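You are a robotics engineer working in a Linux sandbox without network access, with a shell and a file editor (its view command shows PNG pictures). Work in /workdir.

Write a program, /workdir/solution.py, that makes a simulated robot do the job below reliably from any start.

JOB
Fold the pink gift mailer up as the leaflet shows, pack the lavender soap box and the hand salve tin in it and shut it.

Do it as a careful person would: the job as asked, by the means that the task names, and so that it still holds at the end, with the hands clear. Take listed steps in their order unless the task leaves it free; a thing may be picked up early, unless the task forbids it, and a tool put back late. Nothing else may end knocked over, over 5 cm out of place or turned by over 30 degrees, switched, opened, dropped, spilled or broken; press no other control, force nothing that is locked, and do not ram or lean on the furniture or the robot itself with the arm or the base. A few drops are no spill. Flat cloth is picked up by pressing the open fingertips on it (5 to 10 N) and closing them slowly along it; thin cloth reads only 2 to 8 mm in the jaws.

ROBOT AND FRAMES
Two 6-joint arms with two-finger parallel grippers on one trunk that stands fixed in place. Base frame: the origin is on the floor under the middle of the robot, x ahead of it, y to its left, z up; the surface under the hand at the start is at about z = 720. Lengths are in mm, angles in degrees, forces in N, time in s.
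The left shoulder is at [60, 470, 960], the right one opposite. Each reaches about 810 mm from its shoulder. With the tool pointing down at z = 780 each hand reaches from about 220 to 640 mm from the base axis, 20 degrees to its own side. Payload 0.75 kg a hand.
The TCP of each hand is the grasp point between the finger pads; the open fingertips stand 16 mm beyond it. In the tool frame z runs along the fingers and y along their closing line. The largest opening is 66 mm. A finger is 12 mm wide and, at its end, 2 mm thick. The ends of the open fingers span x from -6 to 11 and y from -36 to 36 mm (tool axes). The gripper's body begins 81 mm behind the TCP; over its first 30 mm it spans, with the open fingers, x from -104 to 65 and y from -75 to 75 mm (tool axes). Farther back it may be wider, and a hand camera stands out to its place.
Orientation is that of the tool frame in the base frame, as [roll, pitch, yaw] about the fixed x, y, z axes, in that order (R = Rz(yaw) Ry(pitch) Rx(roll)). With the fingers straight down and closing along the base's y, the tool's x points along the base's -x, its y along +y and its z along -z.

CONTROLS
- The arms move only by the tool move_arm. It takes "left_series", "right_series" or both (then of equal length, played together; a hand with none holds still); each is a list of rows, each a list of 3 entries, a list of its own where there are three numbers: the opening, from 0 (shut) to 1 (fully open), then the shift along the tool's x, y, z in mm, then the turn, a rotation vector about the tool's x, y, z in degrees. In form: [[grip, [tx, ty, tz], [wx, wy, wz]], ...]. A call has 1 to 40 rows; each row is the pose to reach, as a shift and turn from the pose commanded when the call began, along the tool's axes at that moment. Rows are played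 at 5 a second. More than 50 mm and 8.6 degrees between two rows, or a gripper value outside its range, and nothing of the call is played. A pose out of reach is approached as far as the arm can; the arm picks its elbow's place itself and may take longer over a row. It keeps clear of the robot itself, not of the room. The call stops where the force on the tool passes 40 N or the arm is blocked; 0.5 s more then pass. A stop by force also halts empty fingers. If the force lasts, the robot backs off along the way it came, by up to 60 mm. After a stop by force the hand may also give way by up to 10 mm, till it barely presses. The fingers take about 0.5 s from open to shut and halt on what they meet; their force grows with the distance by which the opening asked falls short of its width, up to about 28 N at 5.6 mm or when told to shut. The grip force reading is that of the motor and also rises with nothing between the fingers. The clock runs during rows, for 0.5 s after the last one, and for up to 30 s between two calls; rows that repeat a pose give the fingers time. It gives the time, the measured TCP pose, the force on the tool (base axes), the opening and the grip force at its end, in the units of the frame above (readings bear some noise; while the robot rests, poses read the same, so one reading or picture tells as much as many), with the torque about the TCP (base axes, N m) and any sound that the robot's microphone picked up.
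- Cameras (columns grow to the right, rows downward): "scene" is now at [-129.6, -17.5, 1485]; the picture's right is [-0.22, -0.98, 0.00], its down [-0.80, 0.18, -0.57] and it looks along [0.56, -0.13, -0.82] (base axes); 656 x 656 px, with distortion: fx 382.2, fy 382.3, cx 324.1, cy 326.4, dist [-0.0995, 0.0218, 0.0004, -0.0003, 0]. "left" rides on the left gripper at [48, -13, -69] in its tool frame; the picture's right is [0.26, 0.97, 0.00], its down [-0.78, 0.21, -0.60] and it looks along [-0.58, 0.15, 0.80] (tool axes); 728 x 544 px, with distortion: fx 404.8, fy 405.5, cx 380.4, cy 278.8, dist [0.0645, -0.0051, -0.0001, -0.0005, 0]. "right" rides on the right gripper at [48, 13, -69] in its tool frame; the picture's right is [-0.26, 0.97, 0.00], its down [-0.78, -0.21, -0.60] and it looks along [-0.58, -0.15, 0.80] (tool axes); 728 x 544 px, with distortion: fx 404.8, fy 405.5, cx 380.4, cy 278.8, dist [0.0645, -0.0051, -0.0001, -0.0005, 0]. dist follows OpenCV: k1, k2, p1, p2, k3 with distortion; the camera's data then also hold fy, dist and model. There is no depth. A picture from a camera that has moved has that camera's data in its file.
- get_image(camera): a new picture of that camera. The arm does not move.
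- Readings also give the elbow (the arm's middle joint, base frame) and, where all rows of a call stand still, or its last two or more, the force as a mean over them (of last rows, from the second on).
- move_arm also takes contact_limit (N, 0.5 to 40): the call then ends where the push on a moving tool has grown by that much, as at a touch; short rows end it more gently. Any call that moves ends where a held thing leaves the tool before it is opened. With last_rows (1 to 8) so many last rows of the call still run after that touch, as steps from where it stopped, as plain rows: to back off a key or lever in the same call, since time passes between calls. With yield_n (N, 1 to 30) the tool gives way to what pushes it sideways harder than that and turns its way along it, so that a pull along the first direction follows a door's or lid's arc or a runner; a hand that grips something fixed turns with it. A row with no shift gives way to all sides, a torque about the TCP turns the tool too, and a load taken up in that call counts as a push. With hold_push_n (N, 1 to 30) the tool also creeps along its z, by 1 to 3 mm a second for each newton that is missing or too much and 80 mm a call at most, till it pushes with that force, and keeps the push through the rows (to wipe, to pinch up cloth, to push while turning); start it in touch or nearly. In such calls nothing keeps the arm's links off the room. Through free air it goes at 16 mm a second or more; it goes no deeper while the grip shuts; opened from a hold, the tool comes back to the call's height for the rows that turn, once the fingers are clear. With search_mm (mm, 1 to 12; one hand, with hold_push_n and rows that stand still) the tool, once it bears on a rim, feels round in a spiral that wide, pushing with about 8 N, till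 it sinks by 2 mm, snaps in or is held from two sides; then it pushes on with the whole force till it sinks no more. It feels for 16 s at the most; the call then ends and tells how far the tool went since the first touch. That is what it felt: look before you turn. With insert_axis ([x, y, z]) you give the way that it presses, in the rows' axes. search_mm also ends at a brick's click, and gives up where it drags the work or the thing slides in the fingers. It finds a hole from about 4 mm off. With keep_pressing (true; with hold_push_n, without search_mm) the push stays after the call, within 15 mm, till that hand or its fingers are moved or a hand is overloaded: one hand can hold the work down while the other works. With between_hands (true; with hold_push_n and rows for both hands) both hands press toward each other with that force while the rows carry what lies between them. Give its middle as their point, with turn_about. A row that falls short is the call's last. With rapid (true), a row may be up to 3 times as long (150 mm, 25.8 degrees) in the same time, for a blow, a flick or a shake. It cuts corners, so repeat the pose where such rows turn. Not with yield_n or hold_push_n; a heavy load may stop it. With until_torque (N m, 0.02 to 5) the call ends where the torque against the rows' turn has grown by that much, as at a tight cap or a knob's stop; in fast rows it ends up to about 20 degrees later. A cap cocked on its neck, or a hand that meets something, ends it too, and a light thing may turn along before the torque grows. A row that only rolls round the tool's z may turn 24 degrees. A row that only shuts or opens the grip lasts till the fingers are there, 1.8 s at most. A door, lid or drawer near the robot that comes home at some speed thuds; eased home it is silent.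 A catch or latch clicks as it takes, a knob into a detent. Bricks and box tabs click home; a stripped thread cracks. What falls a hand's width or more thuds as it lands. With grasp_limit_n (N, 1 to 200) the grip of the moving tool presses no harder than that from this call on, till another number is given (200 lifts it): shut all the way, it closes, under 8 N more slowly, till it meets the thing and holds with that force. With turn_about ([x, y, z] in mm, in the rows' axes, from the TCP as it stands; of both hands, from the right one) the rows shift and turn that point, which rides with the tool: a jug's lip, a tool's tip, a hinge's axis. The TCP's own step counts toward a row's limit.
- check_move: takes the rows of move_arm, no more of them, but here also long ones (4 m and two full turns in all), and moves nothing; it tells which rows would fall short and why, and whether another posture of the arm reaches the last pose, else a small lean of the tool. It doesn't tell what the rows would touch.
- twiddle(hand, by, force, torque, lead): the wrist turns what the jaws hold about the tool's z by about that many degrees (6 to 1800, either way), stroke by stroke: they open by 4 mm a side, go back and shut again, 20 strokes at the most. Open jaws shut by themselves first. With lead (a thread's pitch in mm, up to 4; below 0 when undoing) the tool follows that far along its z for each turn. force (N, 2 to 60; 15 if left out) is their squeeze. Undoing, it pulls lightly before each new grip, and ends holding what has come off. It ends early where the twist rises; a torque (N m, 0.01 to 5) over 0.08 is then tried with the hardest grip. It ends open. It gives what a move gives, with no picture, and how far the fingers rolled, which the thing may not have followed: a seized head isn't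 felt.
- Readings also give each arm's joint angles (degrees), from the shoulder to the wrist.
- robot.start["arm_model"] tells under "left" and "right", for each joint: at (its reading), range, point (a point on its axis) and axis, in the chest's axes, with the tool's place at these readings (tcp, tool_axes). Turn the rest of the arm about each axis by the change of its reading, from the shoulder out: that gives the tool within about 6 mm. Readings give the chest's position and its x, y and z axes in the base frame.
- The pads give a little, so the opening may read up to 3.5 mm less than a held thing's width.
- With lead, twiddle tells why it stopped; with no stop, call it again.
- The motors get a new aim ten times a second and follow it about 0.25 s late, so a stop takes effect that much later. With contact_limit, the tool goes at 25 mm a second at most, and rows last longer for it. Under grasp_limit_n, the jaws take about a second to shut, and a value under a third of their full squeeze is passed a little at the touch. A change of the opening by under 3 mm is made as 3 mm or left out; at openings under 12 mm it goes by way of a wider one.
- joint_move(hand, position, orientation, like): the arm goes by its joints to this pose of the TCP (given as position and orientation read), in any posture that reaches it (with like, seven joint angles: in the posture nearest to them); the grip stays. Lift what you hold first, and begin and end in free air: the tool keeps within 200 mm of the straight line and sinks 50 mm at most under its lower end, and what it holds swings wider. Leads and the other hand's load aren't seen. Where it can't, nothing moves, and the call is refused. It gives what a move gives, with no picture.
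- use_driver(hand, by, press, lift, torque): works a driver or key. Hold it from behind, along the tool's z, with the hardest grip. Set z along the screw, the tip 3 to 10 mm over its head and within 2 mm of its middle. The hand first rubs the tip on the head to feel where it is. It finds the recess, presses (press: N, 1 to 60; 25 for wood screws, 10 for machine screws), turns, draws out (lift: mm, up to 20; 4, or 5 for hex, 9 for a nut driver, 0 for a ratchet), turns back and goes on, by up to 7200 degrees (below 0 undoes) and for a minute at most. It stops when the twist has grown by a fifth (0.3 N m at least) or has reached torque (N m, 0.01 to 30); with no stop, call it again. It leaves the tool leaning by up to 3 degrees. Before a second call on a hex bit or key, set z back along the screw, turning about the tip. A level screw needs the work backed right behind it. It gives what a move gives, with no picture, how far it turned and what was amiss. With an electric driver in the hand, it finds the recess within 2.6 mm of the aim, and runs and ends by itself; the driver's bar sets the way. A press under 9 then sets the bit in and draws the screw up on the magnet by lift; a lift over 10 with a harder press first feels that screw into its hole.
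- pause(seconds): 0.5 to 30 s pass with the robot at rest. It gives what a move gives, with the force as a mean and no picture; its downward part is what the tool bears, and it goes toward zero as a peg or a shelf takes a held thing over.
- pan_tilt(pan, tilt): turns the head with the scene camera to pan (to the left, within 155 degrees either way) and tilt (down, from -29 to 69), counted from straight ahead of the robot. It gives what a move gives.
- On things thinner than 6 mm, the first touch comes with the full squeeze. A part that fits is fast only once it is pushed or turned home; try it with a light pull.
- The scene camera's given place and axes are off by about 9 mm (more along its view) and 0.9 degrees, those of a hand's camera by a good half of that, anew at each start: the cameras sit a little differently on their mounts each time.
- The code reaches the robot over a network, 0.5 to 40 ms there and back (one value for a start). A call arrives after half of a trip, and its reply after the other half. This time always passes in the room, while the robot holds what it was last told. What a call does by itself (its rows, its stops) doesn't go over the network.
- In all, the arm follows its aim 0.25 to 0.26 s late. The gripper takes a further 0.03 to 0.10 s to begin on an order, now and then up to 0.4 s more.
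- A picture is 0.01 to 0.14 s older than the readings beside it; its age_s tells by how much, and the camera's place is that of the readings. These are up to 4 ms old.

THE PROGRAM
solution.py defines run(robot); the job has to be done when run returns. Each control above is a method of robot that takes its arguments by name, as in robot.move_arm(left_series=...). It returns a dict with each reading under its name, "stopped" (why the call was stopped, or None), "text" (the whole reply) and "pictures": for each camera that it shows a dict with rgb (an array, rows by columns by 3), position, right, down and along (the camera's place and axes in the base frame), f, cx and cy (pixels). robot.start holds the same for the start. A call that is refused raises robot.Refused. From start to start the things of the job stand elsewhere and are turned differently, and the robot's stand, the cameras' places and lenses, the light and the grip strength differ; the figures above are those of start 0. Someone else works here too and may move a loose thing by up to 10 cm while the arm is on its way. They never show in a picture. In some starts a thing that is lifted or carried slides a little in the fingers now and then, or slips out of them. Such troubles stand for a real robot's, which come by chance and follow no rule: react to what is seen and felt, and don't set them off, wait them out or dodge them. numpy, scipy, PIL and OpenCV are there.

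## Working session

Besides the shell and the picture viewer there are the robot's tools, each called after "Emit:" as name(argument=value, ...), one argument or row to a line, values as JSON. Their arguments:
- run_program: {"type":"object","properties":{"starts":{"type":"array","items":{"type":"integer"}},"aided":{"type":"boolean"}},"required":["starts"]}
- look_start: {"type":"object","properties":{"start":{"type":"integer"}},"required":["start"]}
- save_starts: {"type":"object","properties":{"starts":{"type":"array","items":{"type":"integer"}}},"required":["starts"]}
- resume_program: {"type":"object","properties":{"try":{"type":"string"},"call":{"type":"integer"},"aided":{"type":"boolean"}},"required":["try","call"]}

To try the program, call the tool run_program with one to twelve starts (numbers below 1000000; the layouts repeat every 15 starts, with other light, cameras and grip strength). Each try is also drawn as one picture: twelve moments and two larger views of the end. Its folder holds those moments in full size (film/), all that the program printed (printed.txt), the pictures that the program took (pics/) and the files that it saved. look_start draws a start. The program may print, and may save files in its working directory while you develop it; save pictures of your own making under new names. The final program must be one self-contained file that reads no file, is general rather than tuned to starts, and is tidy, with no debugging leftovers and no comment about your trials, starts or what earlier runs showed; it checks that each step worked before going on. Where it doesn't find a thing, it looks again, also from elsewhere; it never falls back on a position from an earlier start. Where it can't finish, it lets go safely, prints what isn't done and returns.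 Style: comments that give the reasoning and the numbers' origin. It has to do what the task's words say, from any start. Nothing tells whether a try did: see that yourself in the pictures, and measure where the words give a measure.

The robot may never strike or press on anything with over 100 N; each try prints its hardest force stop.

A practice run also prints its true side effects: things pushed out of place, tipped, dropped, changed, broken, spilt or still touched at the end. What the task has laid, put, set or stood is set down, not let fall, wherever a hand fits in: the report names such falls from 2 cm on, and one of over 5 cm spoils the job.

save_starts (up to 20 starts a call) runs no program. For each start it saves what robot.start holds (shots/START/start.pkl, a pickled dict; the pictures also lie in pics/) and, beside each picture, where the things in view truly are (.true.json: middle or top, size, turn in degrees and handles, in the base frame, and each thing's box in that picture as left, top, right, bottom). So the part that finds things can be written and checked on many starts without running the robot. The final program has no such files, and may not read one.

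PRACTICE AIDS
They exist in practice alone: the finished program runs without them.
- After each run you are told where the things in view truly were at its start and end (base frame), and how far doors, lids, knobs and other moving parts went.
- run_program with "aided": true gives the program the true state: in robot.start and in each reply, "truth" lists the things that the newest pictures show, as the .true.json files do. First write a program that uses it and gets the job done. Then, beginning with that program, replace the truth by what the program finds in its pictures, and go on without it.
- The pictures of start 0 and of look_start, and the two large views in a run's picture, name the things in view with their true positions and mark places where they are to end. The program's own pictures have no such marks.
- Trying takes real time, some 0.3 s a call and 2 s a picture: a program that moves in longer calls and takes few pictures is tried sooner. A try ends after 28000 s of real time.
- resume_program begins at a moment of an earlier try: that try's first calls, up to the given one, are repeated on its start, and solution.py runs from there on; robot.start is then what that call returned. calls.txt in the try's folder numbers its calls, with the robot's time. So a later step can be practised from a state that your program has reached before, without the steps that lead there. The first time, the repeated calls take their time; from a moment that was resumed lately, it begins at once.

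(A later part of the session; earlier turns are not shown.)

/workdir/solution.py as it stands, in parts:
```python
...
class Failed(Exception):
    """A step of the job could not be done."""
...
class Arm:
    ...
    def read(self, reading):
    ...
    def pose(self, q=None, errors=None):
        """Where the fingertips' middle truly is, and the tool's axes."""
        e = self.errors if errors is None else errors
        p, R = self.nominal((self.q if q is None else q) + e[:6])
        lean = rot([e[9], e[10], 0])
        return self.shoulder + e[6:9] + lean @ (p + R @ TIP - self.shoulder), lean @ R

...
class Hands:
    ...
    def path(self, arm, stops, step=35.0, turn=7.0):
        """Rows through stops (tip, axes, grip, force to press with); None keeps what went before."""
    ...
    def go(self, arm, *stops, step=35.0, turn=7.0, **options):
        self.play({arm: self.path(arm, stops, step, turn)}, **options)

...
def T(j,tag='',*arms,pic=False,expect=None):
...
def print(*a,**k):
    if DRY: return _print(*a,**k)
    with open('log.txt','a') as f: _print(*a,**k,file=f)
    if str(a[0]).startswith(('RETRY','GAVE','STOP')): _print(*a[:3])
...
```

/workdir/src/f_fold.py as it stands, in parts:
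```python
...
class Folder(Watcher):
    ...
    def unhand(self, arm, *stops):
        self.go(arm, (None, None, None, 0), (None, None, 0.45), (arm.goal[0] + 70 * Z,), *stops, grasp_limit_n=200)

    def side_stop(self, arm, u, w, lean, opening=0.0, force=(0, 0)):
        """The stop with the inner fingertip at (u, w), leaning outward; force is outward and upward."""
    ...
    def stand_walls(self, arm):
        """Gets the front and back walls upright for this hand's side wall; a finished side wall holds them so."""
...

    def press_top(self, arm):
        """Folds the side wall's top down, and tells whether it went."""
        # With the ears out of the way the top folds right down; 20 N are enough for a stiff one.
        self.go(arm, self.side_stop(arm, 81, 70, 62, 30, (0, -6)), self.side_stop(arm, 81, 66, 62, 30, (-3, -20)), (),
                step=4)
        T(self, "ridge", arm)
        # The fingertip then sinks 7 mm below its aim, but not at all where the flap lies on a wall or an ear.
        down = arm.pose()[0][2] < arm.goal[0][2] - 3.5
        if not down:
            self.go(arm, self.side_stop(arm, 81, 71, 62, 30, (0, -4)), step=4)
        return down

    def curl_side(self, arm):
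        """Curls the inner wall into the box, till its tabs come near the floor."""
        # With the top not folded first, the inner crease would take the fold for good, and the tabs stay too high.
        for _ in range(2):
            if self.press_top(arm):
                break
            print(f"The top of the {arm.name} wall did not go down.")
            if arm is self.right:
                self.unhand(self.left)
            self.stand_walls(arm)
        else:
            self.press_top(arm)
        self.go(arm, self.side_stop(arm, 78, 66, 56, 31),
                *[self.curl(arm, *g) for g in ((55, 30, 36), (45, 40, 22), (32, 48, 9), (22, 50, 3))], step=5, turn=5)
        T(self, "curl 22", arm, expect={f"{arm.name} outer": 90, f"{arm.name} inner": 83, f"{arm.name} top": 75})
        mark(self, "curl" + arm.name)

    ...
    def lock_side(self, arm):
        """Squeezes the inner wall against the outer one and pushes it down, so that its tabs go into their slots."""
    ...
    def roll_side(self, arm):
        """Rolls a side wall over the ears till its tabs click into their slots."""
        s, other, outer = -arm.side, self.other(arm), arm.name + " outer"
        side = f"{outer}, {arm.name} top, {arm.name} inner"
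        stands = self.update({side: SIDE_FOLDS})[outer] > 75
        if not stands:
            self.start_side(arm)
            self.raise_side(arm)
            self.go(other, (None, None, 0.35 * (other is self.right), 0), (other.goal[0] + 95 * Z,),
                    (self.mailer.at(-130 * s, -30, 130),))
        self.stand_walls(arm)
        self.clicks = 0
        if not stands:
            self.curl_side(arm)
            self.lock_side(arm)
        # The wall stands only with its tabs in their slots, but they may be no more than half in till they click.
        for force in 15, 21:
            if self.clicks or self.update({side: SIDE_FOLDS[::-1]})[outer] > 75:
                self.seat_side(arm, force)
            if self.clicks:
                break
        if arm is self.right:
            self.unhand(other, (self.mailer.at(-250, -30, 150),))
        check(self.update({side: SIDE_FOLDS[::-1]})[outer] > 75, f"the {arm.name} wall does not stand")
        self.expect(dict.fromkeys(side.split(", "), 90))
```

```bash
cd /workdir; grep -v "^   see" runs/139_start314/log.txt | cut -c1-130 | head -30
```

```text
before {'B': (86.8, 0), 'lfe': (85.5, 0), 'rO': (90.4, 0), 'rT': (52.0, 0), 'rI': (15.5, 0)} tilt 0
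[207] ridge: B=87 rbe=90 lfe=85 lbe=72 rO=89 rT=76 rI=16 | off [-0.9 0.8] -0.3 | r miss [-1 -3 -1] F [12 -6 27] w 33 f-/right oute
The top of the right wall did not go down.
[212] ear held: F=92 B=85 lfe=90 rT=66 rI=14 | off [-0.1 2.6] -0.0 | l miss [-1 -3 -1] F [-2 -3 6] w 3 f-/left front ear:-1
[213] eased: F=88 | off [-0.4 1.9] 0.4 | l miss [-0 -1 -1] F [ 4 2 -2] w 3 f-/left front ear:-1
[217] ear held: B=91 lfe=86 rT=65 rW=-3 | off [-0.5 1.8] 0.4 | l miss [-2 6 5] F [-0 2 9] w 2 f+/left back ear:1 f-/left back ear:
[219] ridge: rO=88 rT=98 rI=22 rW=-1 | off [-0.4 0.6] -0.1 | r miss [-0 -4 -7] F [ 2 -1 20] w 32 f-/right outer:1 f+/right top:-0 
[220] curl 22: lbe=73 rT=98 rI=58 | off [-0.6 0.6] -0.1 | r miss [-1 2 2] F [ 0 -0 2] w 30 f-/right outer:0 f+/right inner:0
MARK curlright call 220 t 488.0
curl {'F': (87.9, 0), 'B': (91.2, 0), 'lfe': (86.1, 0), 'rO': (89.0, 0), 'rT': (97.5, 0), 'rI': (57.3, 0)} tilt 0
[222] eased: rI=60 | off [-1.1 1.4] -0.4 | l miss [-0 -0 -1] F [-0 -1 -3] w 2 f+/left back ear:1 f-/left back ear:-1
[224] squeezed: B=89 lbe=72 rO=90 rT=78 rI=102 lO=1 | off [1.1 0.5] -1.3 tilt 2 z 726.0 | r miss [-0 -1 2] F [-2 1 -3] w 8 f-/righ
   MSG 226 heard: click, click
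[226] slid 2 ff 7.2: rT=80 rI=100 | off [ 1.5 -2. ] -1.2 tilt 1 z 722.0 | r miss [ 2 -2 -3] F [ 2 -3 9] w 9 f-/right outer:-0 f+/r
locked {'F': (87.7, 6), 'B': (88.9, 0), 'lfe': (85.9, 0), 'rO': (89.6, 0), 'rT': (80.6, 0), 'rI': (98.7, 0)} tilt 0
```

```bash
cd /workdir; python3 - <<'E'
s=open('src/f_fold.py').read()
i=s.index('    def press_top'); k=s.index('        self.go(arm, self.side_stop(arm, 78, 66, 56, 31),')
s=s[:i]+'''    def fold_top(self, arm):
        """Folds the side wall's top right down; else the inner crease takes the fold, and the tabs stay too high."""
        for k in range(3):
            if k:
                self.go(arm, self.side_stop(arm, 81, 71, 62, 30, (0, -4)), step=4)
                if arm is self.right:
                    self.unhand(self.left)
                self.stand_walls(arm)
            # 20 N are enough for a stiff crease.
            self.go(arm, self.side_stop(arm, 81, 70, 62, 30, (0, -6)), self.side_stop(arm, 81, 66, 62, 30, (-3, -20)),
                    (), step=4)
            T(self, "ridge", arm)
            # With the top down the fingertip sinks 7 mm below its aim, and not at all if the flap lies on a wall or ear.
            if arm.pose()[0][2] < arm.goal[0][2] - 3:
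                return
            print(f"The top of the {arm.name} wall sticks.")
        raise Failed(f"the top of the {arm.name} wall does not go down")

    def curl_side(self, arm):
        """Curls the inner wall into the box, till its tabs come near the floor."""
'''+s[k:]
s=s.replace('''            self.curl_side(arm)
            self.lock_side(arm)''','''            self.fold_top(arm)
            self.curl_side(arm)
            self.lock_side(arm)''')
open('src/f_fold.py','w').write(s)
E
for h in r l; do echo -n "$h: "; grep -h "ridge" runs/1[012]*/log.txt runs/13[0-3]*/log.txt | grep "| $h miss" | sed -E 's/.*'$h'T=([0-9]+).*miss \[ *-?[0-9]+ +-?[0-9]+ +(-?[0-9]+)\].*/\1:\2/' | cut -c1-12 | tr '\n' ' '; echo; done; python3 dev/final.py; cp solution.py dev/final_140.py
```

```text
r: 98:-7 92:-8 98:-8 98:-6 91:-6 98:-8 90:-6 93:-6 98:-7 98:-7 98:-7 95:-7 98:-6 67:-0 97:-6 88:-7 
l: 98:-8 98:-7 98:-7 98:-7 99:-8 98:-8 99:-7 99:-8 99:-8 99:-8 98:-7 98:-7 98:-6 98:-6 
undefined set()
unused {'run', '__init__', '_'}
lines 1766 longest 121 over 120: 1 False
```

```bash
cd /workdir; python3 - <<'E'
import sys
sys.path.insert(0,'dev'); from ed import sub
sub('f_fold.py','# With the top down the fingertip sinks 7 mm below its aim, and not at all if the flap lies on a wall or ear.','# With the top down the fingertip sinks 7 mm below its aim; a wall or an ear in the way keeps it up.')
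E
python3 dev/final.py; cp solution.py dev/final_140.py; awk 'length>120' solution.py
```

```text
undefined set()
unused {'_', '__init__', 'run'}
lines 1766 longest 120 over 120: 0 False
```

Emit:
run_program(
  starts=[318,319,320,321,322],
)

```text
start 318: the program ran to its end; ended at 834 s after 363 calls; force stops 0; side effects: none; picture: runs/140_start318/film.png
truly, at the start (base frame, mm): pink gift mailer middle [303.0, -16.0, 721.0], turned -66.0 degrees; lavender soap box middle [325.0, -408.0, 733.0], turned -46.0 degrees; pink gift mailer inside top [307.0, -14.0, 723.0], turned -66.0 degrees; hand salve tin middle [396.0, -349.0, 732.0], turned -50.0 degrees; pink gift mailer back wall middle [386.0, 21.0, 721.0], turned to -0.0 degrees (shut 90.0, open 0.0); outer shower door middle [168.0, -645.0, 944.0], slid to 0.0 (shut 0.0, open 580.0); pink gift mailer left back ear middle [338.0, 126.0, 721.0], turned to 0.0 degrees (shut 90.0, open 0.0); pink gift mailer right back ear middle [432.0, -86.0, 721.0], turned to 0.0 degrees (shut 90.0, open 0.0); pink gift mailer lid middle [467.0, 57.0, 721.0], turned to -0.0 degrees (shut 90.0, open 0.0); pink gift mailer left outer wall middle [252.0, 98.0, 721.0], turned to -0.0 degrees (shut 90.0, open 0.0); pink gift mailer right outer wall middle [354.0, -130.0, 721.0], turned to -0.0 degrees (shut 90.0, open 0.0); pink gift mailer front wall middle [221.0, -53.0, 721.0], turned to 0.0 degrees (shut 90.0, open 0.0); pink gift mailer left lid wing middle [425.0, 154.0, 721.0], turned to 0.0 degrees (shut 90.0, open 0.0); pink gift mailer left wall top middle [238.0, 130.0, 721.0], turned to 0.0 degrees (shut 90.0, open 0.0); pink gift mailer right lid wing middle [511.0, -39.0, 721.0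], turned to 0.0 degrees (shut 90.0, open 0.0); pink gift mailer right wall top middle [368.0, -162.0, 721.0], turned to 0.0 degrees (shut 90.0, open 0.0)
truly, at the end (base frame, mm): pink gift mailer middle [394.0, -13.0, 721.0], turned -91.0 degrees; pink gift mailer inside top [398.0, -13.0, 723.0], turned -91.0 degrees; bamboo gift tray middle [359.0, -380.0, 725.0], turned -50.0 degrees; pink gift mailer right wall top middle [393.0, -103.0, 785.0], turned to 87.1 degrees (shut 90.0, open 0.0); pink gift mailer right front ear middle [360.0, -103.0, 752.0], turned to 89.5 degrees (shut 90.0, open 0.0); pink gift mailer right outer wall middle [393.0, -107.0, 753.0], turned to 89.6 degrees (shut 90.0, open 0.0); pink gift mailer left wall top middle [395.0, 77.0, 785.0], turned to 86.5 degrees (shut 90.0, open 0.0); pink gift mailer right inner wall middle [393.0, -100.0, 754.0], turned to 92.2 degrees (shut 90.0, open 0.0); pink gift mailer right lid wing middle [394.0, -95.0, 759.0], turned to 90.5 degrees (shut 90.0, open 0.0); pink gift mailer right back ear middle [426.0, -104.0, 751.0], turned to 89.5 degrees (shut 90.0, open 0.0); pink gift mailer left outer wall middle [395.0, 80.0, 753.0], turned to 89.6 degrees (shut 90.0, open 0.0); pink gift mailer left inner wall middle [395.0, 73.0, 754.0], turned to 92.8 degrees (shut 90.0, open 0.0); pink gift mailer left lid wing middle [396.0, 69.0, 759.0], turned to 90.5 degrees (shut 90.0, open 0.0); pink gift mailer left back ear middle [428.0, 77.0, 751.0], turned to 89.5 degrees (shut 90.0, open 0.0); pink gift mailer lid middle [395.0, -13.0, 782.0], turned to 91.2 degrees (shut 90.0, open 0.0); pink gift mailer front wall middle [335.0, -13.0, 753.0], turned to 89.2 degrees (shut 90.0, open 0.0)
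truly, parts that move: pink gift mailer back wall turns from 90 (shut) to 0 (open) degrees: -0 at the start, -0 to 142.4 on the way, 91.1 at the end; outer shower door slides from 0 (shut) to 580 (open) mm: 0 at the start, 0 to 0 on the way, 0 at the end; pink gift mailer left back ear turns from 90 (shut) to 0 (open) degrees: 0 at the start, -13.3 to 158.9 on the way, 89.5 at the end; pink gift mailer right back ear turns from 90 (shut) to 0 (open) degrees: 0 at the start, -45 to 155.9 on the way, 89.5 at the end; pink gift mailer lid turns from 90 (shut) to 0 (open) degrees: -0 at the start, -1.1 to 91.2 on the way, 91.2 at the end; pink gift mailer left outer wall turns from 90 (shut) to 0 (open) degrees: -0 at the start, -6.5 to 90.3 on the way, 89.6 at the end; pink gift mailer right outer wall turns from 90 (shut) to 0 (open) degrees: -0 at the start, -0.1 to 91 on the way, 89.6 at the end; pink gift mailer front wall turns from 90 (shut) to 0 (open) degrees: 0 at the start, 0 to 151.8 on the way, 89.2 at the end
The mailer is folded, packed and shut.

start 319: the program ran to its end; ended at 837 s after 369 calls; force stops 0; side effects: none; picture: runs/140_start319/film.png
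truly, at the start (base frame, mm): pink gift mailer middle [343.0, -14.0, 721.0], turned -122.0 degrees; lavender soap box middle [310.0, -356.0, 733.0], turned -87.0 degrees; pink gift mailer inside top [346.0, -16.0, 723.0], turned -122.0 degrees; hand salve tin middle [403.0, -357.0, 732.0], turned -91.0 degrees; pink gift mailer front wall middle [266.0, 34.0, 721.0], turned to 0.0 degrees (shut 90.0, open 0.0); pink gift mailer right outer wall middle [276.0, -120.0, 721.0], turned to -0.0 degrees (shut 90.0, open 0.0); pink gift mailer back wall middle [419.0, -63.0, 721.0], turned to -0.0 degrees (shut 90.0, open 0.0); pink gift mailer right wall top middle [258.0, -150.0, 721.0], turned to 0.0 degrees (shut 90.0, open 0.0); bamboo gift tray middle [355.0, -356.0, 725.0], turned -91.0 degrees; pink gift mailer left front ear middle [329.0, 131.0, 721.0], turned to -0.0 degrees (shut 90.0, open 0.0); pink gift mailer right back ear middle [356.0, -160.0, 721.0], turned to 0.0 degrees (shut 90.0, open 0.0); pink gift mailer left outer wall middle [409.0, 92.0, 721.0], turned to -0.0 degrees (shut 90.0, open 0.0); pink gift mailer right inner wall middle [239.0, -179.0, 721.0], turned to 0.0 degrees (shut 90.0, open 0.0); pink gift mailer left wall top middle [428.0, 121.0, 721.0], turned to 0.0 degrees (shut 90.0, open 0.0); pink gift mailer left back ear middle [480.0, 37.0, 721.0], turned to 0.0 degrees (shut 90.0, open 0.0); pink gift mailer right lid wing middle [439.0, -199.0, 721.0], turned to 0.0 degrees (shut 90.0, open 0.0)
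truly, at the end (base frame, mm): pink gift mailer middle [394.0, -17.0, 721.0], turned -90.0 degrees; pink gift mailer inside top [398.0, -17.0, 723.0], turned -90.0 degrees; bamboo gift tray middle [355.0, -356.0, 725.0], turned -91.0 degrees; pink gift mailer right wall top middle [393.0, -107.0, 785.0], turned to 83.4 degrees (shut 90.0, open 0.0); pink gift mailer right outer wall middle [393.0, -110.0, 753.0], turned to 89.6 degrees (shut 90.0, open 0.0); pink gift mailer left wall top middle [394.0, 74.0, 785.0], turned to 85.2 degrees (shut 90.0, open 0.0); pink gift mailer right inner wall middle [393.0, -103.0, 754.0], turned to 95.9 degrees (shut 90.0, open 0.0); pink gift mailer right lid wing middle [394.0, -98.0, 759.0], turned to 90.5 degrees (shut 90.0, open 0.0); pink gift mailer left front ear middle [361.0, 74.0, 752.0], turned to 89.5 degrees (shut 90.0, open 0.0); pink gift mailer left outer wall middle [394.0, 77.0, 753.0], turned to 89.6 degrees (shut 90.0, open 0.0); pink gift mailer left inner wall middle [394.0, 70.0, 754.0], turned to 94.2 degrees (shut 90.0, open 0.0); pink gift mailer left lid wing middle [395.0, 65.0, 759.0], turned to 90.6 degrees (shut 90.0, open 0.0); pink gift mailer left back ear middle [426.0, 73.0, 751.0], turned to 89.5 degrees (shut 90.0, open 0.0); pink gift mailer lid middle [394.0, -17.0, 782.0], turned to 91.1 degrees (shut 90.0, open 0.0); pink gift mailer front wall middle [334.0, -16.0, 753.0], turned to 89.2 degrees (shut 90.0, open 0.0); pink gift mailer tuck flap middle [337.0, -16.0, 752.0], turned to 88.5 degrees (shut 90.0, open 0.0)
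truly, parts that move: pink gift mailer front wall turns from 90 (shut) to 0 (open) degrees: 0 at the start, 0 to 149.5 on the way, 89.2 at the end; pink gift mailer right outer wall turns from 90 (shut) to 0 (open) degrees: -0 at the start, -0 to 90.6 on the way, 89.6 at the end; pink gift mailer back wall turns from 90 (shut) to 0 (open) degrees: -0 at the start, -0 to 140.7 on the way, 91.2 at the end; pink gift mailer right wall top turns from 90 (shut) to 0 (open) degrees: 0 at the start, 0 to 99.5 on the way, 83.4 at the end; pink gift mailer left front ear turns from 90 (shut) to 0 (open) degrees: -0 at the start, -32 to 164.7 on the way, 89.5 at the end; pink gift mailer right back ear turns from 90 (shut) to 0 (open) degrees: 0 at the start, -44.3 to 157.7 on the way, 89.5 at the end; pink gift mailer left outer wall turns from 90 (shut) to 0 (open) degrees: -0 at the start, -3.4 to 90.3 on the way, 89.6 at the end; pink gift mailer right inner wall turns from 90 (shut) to 0 (open) degrees: 0 at the start, 0 to 111.1 on the way, 95.9 at the end
The mailer is folded, packed and shut.

start 320: the program ran to its end; ended at 925 s after 400 calls; force stops 0; side effects: none; picture: runs/140_start320/film.png
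truly, at the start (base frame, mm): pink gift mailer middle [302.0, -43.0, 721.0], turned -125.0 degrees; lavender soap box middle [312.0, -372.0, 733.0], turned -88.0 degrees; pink gift mailer inside top [306.0, -45.0, 723.0], turned -125.0 degrees; hand salve tin middle [405.0, -375.0, 732.0], turned -92.0 degrees; outer shower door middle [168.0, -645.0, 944.0], slid to 0.0 (shut 0.0, open 580.0); bamboo gift tray middle [357.0, -373.0, 725.0], turned -92.0 degrees; pink gift mailer right lid wing middle [389.0, -233.0, 721.0], turned to 0.0 degrees (shut 90.0, open 0.0); pink gift mailer right back ear middle [308.0, -189.0, 721.0], turned to 0.0 degrees (shut 90.0, open 0.0); pink gift mailer right inner wall middle [191.0, -202.0, 721.0], turned to 0.0 degrees (shut 90.0, open 0.0); pink gift mailer right wall top middle [210.0, -174.0, 721.0], turned to 0.0 degrees (shut 90.0, open 0.0); pink gift mailer right outer wall middle [230.0, -145.0, 721.0], turned to -0.0 degrees (shut 90.0, open 0.0)
truly, at the end (base frame, mm): pink gift mailer middle [390.0, -12.0, 721.0], turned -89.0 degrees; pink gift mailer inside top [394.0, -12.0, 723.0], turned -89.0 degrees; hand salve tin middle [400.0, -42.0, 731.0], turned -62.0 degrees; bamboo gift tray middle [357.0, -373.0, 725.0], turned -92.0 degrees; pink gift mailer right wall top middle [391.0, -102.0, 785.0], turned to 86.5 degrees (shut 90.0, open 0.0); pink gift mailer right outer wall middle [391.0, -106.0, 753.0], turned to 89.6 degrees (shut 90.0, open 0.0); pink gift mailer right lid wing middle [391.0, -94.0, 760.0], turned to 90.9 degrees (shut 90.0, open 0.0); pink gift mailer right inner wall middle [391.0, -99.0, 754.0], turned to 92.9 degrees (shut 90.0, open 0.0); pink gift mailer left wall top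 middle [389.0, 78.0, 785.0], turned to 86.9 degrees (shut 90.0, open 0.0); pink gift mailer left front ear middle [355.0, 77.0, 752.0], turned to 89.5 degrees (shut 90.0, open 0.0); pink gift mailer left outer wall middle [388.0, 81.0, 753.0], turned to 89.6 degrees (shut 90.0, open 0.0); pink gift mailer left inner wall middle [389.0, 74.0, 754.0], turned to 92.4 degrees (shut 90.0, open 0.0); pink gift mailer left lid wing middle [389.0, 69.0, 760.0], turned to 90.9 degrees (shut 90.0, open 0.0); pink gift mailer left back ear middle [421.0, 78.0, 751.0], turned to 89.5 degrees (shut 90.0, open 0.0); pink gift mailer lid middle [390.0, -12.0, 783.0], turned to 90.4 degrees (shut 90.0, open 0.0); pink gift mailer tuck flap middle [333.0, -13.0, 753.0], turned to 89.2 degrees (shut 90.0, open 0.0)
truly, parts that move: outer shower door slides from 0 (shut) to 580 (open) mm: 0 at the start, 0 to 0 on the way, 0 at the end; pink gift mailer right lid wing turns from 90 (shut) to 0 (open) degrees: 0 at the start, 0 to 172 on the way, 90.9 at the end; pink gift mailer right back ear turns from 90 (shut) to 0 (open) degrees: 0 at the start, -46.6 to 156 on the way, 89.5 at the end; pink gift mailer right inner wall turns from 90 (shut) to 0 (open) degrees: 0 at the start, 0 to 106.5 on the way, 92.9 at the end; pink gift mailer right wall top turns from 90 (shut) to 0 (open) degrees: 0 at the start, 0 to 99.2 on the way, 86.5 at the end; pink gift mailer right outer wall turns from 90 (shut) to 0 (open) degrees: -0 at the start, -0 to 91.1 on the way, 89.6 at the end; pink gift mailer lid turns from 90 (shut) to 0 (open) degrees: -0 at the start, -2 to 90.4 on the way, 90.4 at the end; pink gift mailer left front ear turns from 90 (shut) to 0 (open) degrees: -0 at the start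, -31.3 to 164.6 on the way, 89.5 at the end
Trouble with the left wall at 565 s: the fingers slid over the card's edge.
The mailer is folded, packed and shut.

start 321: the program ran to its end; ended at 841 s after 373 calls; force stops 0; side effects: none; picture: runs/140_start321/film.png
truly, at the start (base frame, mm): pink gift mailer middle [354.0, 16.0, 721.0], turned -121.0 degrees; lavender soap box middle [346.0, -348.0, 733.0], turned -63.0 degrees; pink gift mailer inside top [358.0, 13.0, 723.0], turned -121.0 degrees; hand salve tin middle [431.0, -311.0, 732.0], turned -67.0 degrees; pink gift mailer front wall middle [277.0, 62.0, 721.0], turned to 0.0 degrees (shut 90.0, open 0.0); pink gift mailer left outer wall middle [419.0, 123.0, 721.0], turned to -0.0 degrees (shut 90.0, open 0.0); pink gift mailer left front ear middle [338.0, 161.0, 721.0], turned to -0.0 degrees (shut 90.0, open 0.0); pink gift mailer left wall top middle [437.0, 152.0, 721.0], turned to 0.0 degrees (shut 90.0, open 0.0); pink gift mailer back wall middle [432.0, -31.0, 721.0], turned to -0.0 degrees (shut 90.0, open 0.0); bamboo gift tray middle [387.0, -330.0, 725.0], turned -67.0 degrees; pink gift mailer left back ear middle [491.0, 69.0, 721.0], turned to 0.0 degrees (shut 90.0, open 0.0); pink gift mailer left inner wall middle [455.0, 182.0, 721.0], turned to 0.0 degrees (shut 90.0, open 0.0); pink gift mailer right front ear middle [218.0, -38.0, 721.0], turned to -0.0 degrees (shut 90.0, open 0.0); pink gift mailer right outer wall middle [290.0, -91.0, 721.0], turned to -0.0 degrees (shut 90.0, open 0.0); pink gift mailer right back ear middle [371.0, -130.0, 721.0], turned to 0.0 degrees (shut 90.0, open 0.0); pink gift mailer right lid wing middle [454.0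, -168.0, 721.0], turned to 0.0 degrees (shut 90.0, open 0.0)
truly, at the end (base frame, mm): pink gift mailer middle [392.0, -16.0, 721.0], turned -91.0 degrees; pink gift mailer inside top [396.0, -16.0, 723.0], turned -91.0 degrees; bamboo gift tray middle [387.0, -330.0, 725.0], turned -67.0 degrees; pink gift mailer right wall top middle [389.0, -106.0, 785.0], turned to 86.9 degrees (shut 90.0, open 0.0); pink gift mailer right outer wall middle [389.0, -110.0, 753.0], turned to 89.6 degrees (shut 90.0, open 0.0); pink gift mailer left wall top middle [394.0, 74.0, 785.0], turned to 86.3 degrees (shut 90.0, open 0.0); pink gift mailer right inner wall middle [389.0, -103.0, 754.0], turned to 92.4 degrees (shut 90.0, open 0.0); pink gift mailer right lid wing middle [390.0, -98.0, 759.0], turned to 90.6 degrees (shut 90.0, open 0.0); pink gift mailer right back ear middle [421.0, -107.0, 751.0], turned to 89.5 degrees (shut 90.0, open 0.0); pink gift mailer left front ear middle [361.0, 75.0, 752.0], turned to 89.5 degrees (shut 90.0, open 0.0); pink gift mailer left outer wall middle [394.0, 77.0, 753.0], turned to 89.6 degrees (shut 90.0, open 0.0); pink gift mailer left inner wall middle [394.0, 70.0, 754.0], turned to 93.1 degrees (shut 90.0, open 0.0); pink gift mailer left lid wing middle [394.0, 65.0, 759.0], turned to 90.6 degrees (shut 90.0, open 0.0); pink gift mailer left back ear middle [426.0, 73.0, 751.0], turned to 89.5 degrees (shut 90.0, open 0.0); pink gift mailer lid middle [392.0, -16.0, 782.0], turned to 91.1 degrees (shut 90.0, open 0.0); pink gift mailer front wall middle [332.0, -15.0, 753.0], turned to 89.2 degrees (shut 90.0, open 0.0)
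truly, parts that move: pink gift mailer front wall turns from 90 (shut) to 0 (open) degrees: 0 at the start, 0 to 153 on the way, 89.2 at the end; pink gift mailer left outer wall turns from 90 (shut) to 0 (open) degrees: -0 at the start, -4.6 to 90.3 on the way, 89.6 at the end; pink gift mailer left front ear turns from 90 (shut) to 0 (open) degrees: -0 at the start, -45.1 to 165.8 on the way, 89.5 at the end; pink gift mailer left wall top turns from 90 (shut) to 0 (open) degrees: 0 at the start, -1.2 to 99.2 on the way, 86.3 at the end; pink gift mailer back wall turns from 90 (shut) to 0 (open) degrees: -0 at the start, -0 to 141.5 on the way, 91.2 at the end; pink gift mailer left back ear turns from 90 (shut) to 0 (open) degrees: 0 at the start, -11.4 to 159.5 on the way, 89.5 at the end; pink gift mailer left inner wall turns from 90 (shut) to 0 (open) degrees: 0 at the start, 0 to 109.3 on the way, 93.1 at the end; pink gift mailer right front ear turns from 90 (shut) to 0 (open) degrees: -0 at the start, -45.1 to 162.9 on the way, 89.5 at the end
The mailer is folded, packed and shut.

start 322: the program ran to its end; ended at 840 s after 368 calls; force stops 0; side effects: none; picture: runs/140_start322/film.png
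truly, at the start (base frame, mm): pink gift mailer middle [309.0, 9.0, 721.0], turned -59.0 degrees; lavender soap box middle [311.0, -385.0, 733.0], turned -60.0 degrees; pink gift mailer inside top [313.0, 11.0, 723.0], turned -59.0 degrees; hand salve tin middle [394.0, -344.0, 732.0], turned -64.0 degrees; pink gift mailer front wall middle [232.0, -36.0, 721.0], turned to 0.0 degrees (shut 90.0, open 0.0); pink gift mailer right front ear middle [292.0, -136.0, 721.0], turned to -0.0 degrees (shut 90.0, open 0.0); pink gift mailer right outer wall middle [373.0, -98.0, 721.0], turned to -0.0 degrees (shut 90.0, open 0.0); pink gift mailer back wall middle [387.0, 55.0, 721.0], turned to -0.0 degrees (shut 90.0, open 0.0); pink gift mailer right wall top middle [391.0, -128.0, 721.0], turned to 0.0 degrees (shut 90.0, open 0.0); pink gift mailer left outer wall middle [246.0, 117.0, 721.0], turned to -0.0 degrees (shut 90.0, open 0.0); pink gift mailer right back ear middle [445.0, -45.0, 721.0], turned to 0.0 degrees (shut 90.0, open 0.0); pink gift mailer right inner wall middle [408.0, -158.0, 721.0], turned to 0.0 degrees (shut 90.0, open 0.0); pink gift mailer left wall top middle [228.0, 147.0, 721.0], turned to 0.0 degrees (shut 90.0, open 0.0); pink gift mailer left back ear middle [327.0, 155.0, 721.0], turned to 0.0 degrees (shut 90.0, open 0.0); pink gift mailer left inner wall middle [211.0, 177.0, 721.0], turned to 0.0 degrees (shut 90.0, open 0.0); pink gift mailer lid middle [464.0, 101.0, 721.0], turned to -0.0 degrees (shut 90.0, open 0.0)
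truly, at the end (base frame, mm): pink gift mailer middle [386.0, -17.0, 721.0], turned -93.0 degrees; pink gift mailer inside top [390.0, -17.0, 723.0], turned -93.0 degrees; bamboo gift tray middle [351.0, -365.0, 725.0], turned -64.0 degrees; pink gift mailer right wall top middle [382.0, -107.0, 785.0], turned to 84.0 degrees (shut 90.0, open 0.0); pink gift mailer right outer wall middle [382.0, -110.0, 753.0], turned to 89.6 degrees (shut 90.0, open 0.0); pink gift mailer right inner wall middle [382.0, -103.0, 754.0], turned to 95.4 degrees (shut 90.0, open 0.0); pink gift mailer right lid wing middle [383.0, -99.0, 759.0], turned to 90.4 degrees (shut 90.0, open 0.0); pink gift mailer right back ear middle [414.0, -108.0, 751.0], turned to 89.5 degrees (shut 90.0, open 0.0); pink gift mailer left wall top middle [391.0, 73.0, 785.0], turned to 87.8 degrees (shut 90.0, open 0.0); pink gift mailer left front ear middle [358.0, 75.0, 752.0], turned to 89.5 degrees (shut 90.0, open 0.0); pink gift mailer left outer wall middle [391.0, 77.0, 753.0], turned to 89.6 degrees (shut 90.0, open 0.0); pink gift mailer left inner wall middle [390.0, 70.0, 754.0], turned to 91.5 degrees (shut 90.0, open 0.0); pink gift mailer left lid wing middle [391.0, 64.0, 759.0], turned to 91.7 degrees (shut 90.0, open 0.0); pink gift mailer left back ear middle [423.0, 72.0, 751.0], turned to 89.5 degrees (shut 90.0, open 0.0); pink gift mailer lid middle [386.0, -17.0, 782.0], turned to 91.1 degrees (shut 90.0, open 0.0); pink gift mailer front wall middle [327.0, -14.0, 753.0], turned to 89.2 degrees (shut 90.0, open 0.0)
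truly, parts that move: pink gift mailer front wall turns from 90 (shut) to 0 (open) degrees: 0 at the start, 0 to 149.1 on the way, 89.2 at the end; pink gift mailer right front ear turns from 90 (shut) to 0 (open) degrees: -0 at the start, -30.4 to 162.5 on the way, 89.5 at the end; pink gift mailer right outer wall turns from 90 (shut) to 0 (open) degrees: -0 at the start, -0 to 91.2 on the way, 89.6 at the end; pink gift mailer back wall turns from 90 (shut) to 0 (open) degrees: -0 at the start, -0 to 141.3 on the way, 91.2 at the end; pink gift mailer right wall top turns from 90 (shut) to 0 (open) degrees: 0 at the start, 0 to 99.4 on the way, 84 at the end; pink gift mailer left outer wall turns from 90 (shut) to 0 (open) degrees: -0 at the start, -7.8 to 90.4 on the way, 89.6 at the end; pink gift mailer right back ear turns from 90 (shut) to 0 (open) degrees: 0 at the start, -44.3 to 157.1 on the way, 89.5 at the end; pink gift mailer right inner wall turns from 90 (shut) to 0 (open) degrees: 0 at the start, 0 to 107.6 on the way, 95.4 at the end
The mailer is folded, packed and shut.
```

```bash
cd /workdir && cmp solution.py dev/final_140.py && wc -l solution.py && ls runs | tail -12 && ls runs/140_start318 runs/140_start318/pics | head -100
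```

```text
1766 solution.py
133_start315
134_start314
135_start314
136_start314
137_start314
138_start314
139_start314
140_start318
140_start319
140_start320
140_start321
140_start322
runs/140_start318:
calls.txt
film
film.png
pics
printed.txt
solution.py

runs/140_start318/pics:
000_left.json
000_left.png
000_right.json
000_right.png
000_scene.json
000_scene.png
006_scene.json
006_scene.png
010_left.json
010_left.png
013_left.json
013_left.png
017_left.json
017_left.png
021_left.json
021_left.png
024_left.json
024_left.png
028_left.json
028_left.png
033_right.json
033_right.png
036_right.json
036_right.png
040_right.json
040_right.png
044_right.json
044_right.png
047_right.json
047_right.png
051_right.json
051_right.png
053_scene.json
053_scene.png
054_scene.json
054_scene.png
060_scene.json
060_scene.png
065_scene.json
065_scene.png
083_scene.json
083_scene.png
090_scene.json
090_scene.png
094_scene.json
094_scene.png
119_scene.json
119_scene.png
120_scene.json
120_scene.png
126_scene.json
126_scene.png
130_scene.json
130_scene.png
155_scene.json
155_scene.png
156_scene.json
156_scene.png
160_scene.json
160_scene.png
164_scene.json
164_scene.png
170_scene.json
170_scene.png
171_scene.json
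171_scene.png
175_scene.json
175_scene.png
179_scene.json
179_scene.png
185_scene.json
185_scene.png
186_scene.json
186_scene.png
190_scene.json
190_scene.png
212_scene.json
212_scene.png
228_scene.json
228_scene.png
247_scene.json
247_scene.png
248_scene.json
248_scene.png
251_scene.json
251_scene.png
253_scene.json
253_scene.png
258_scene.json
258_scene.png
276_scene.json
```

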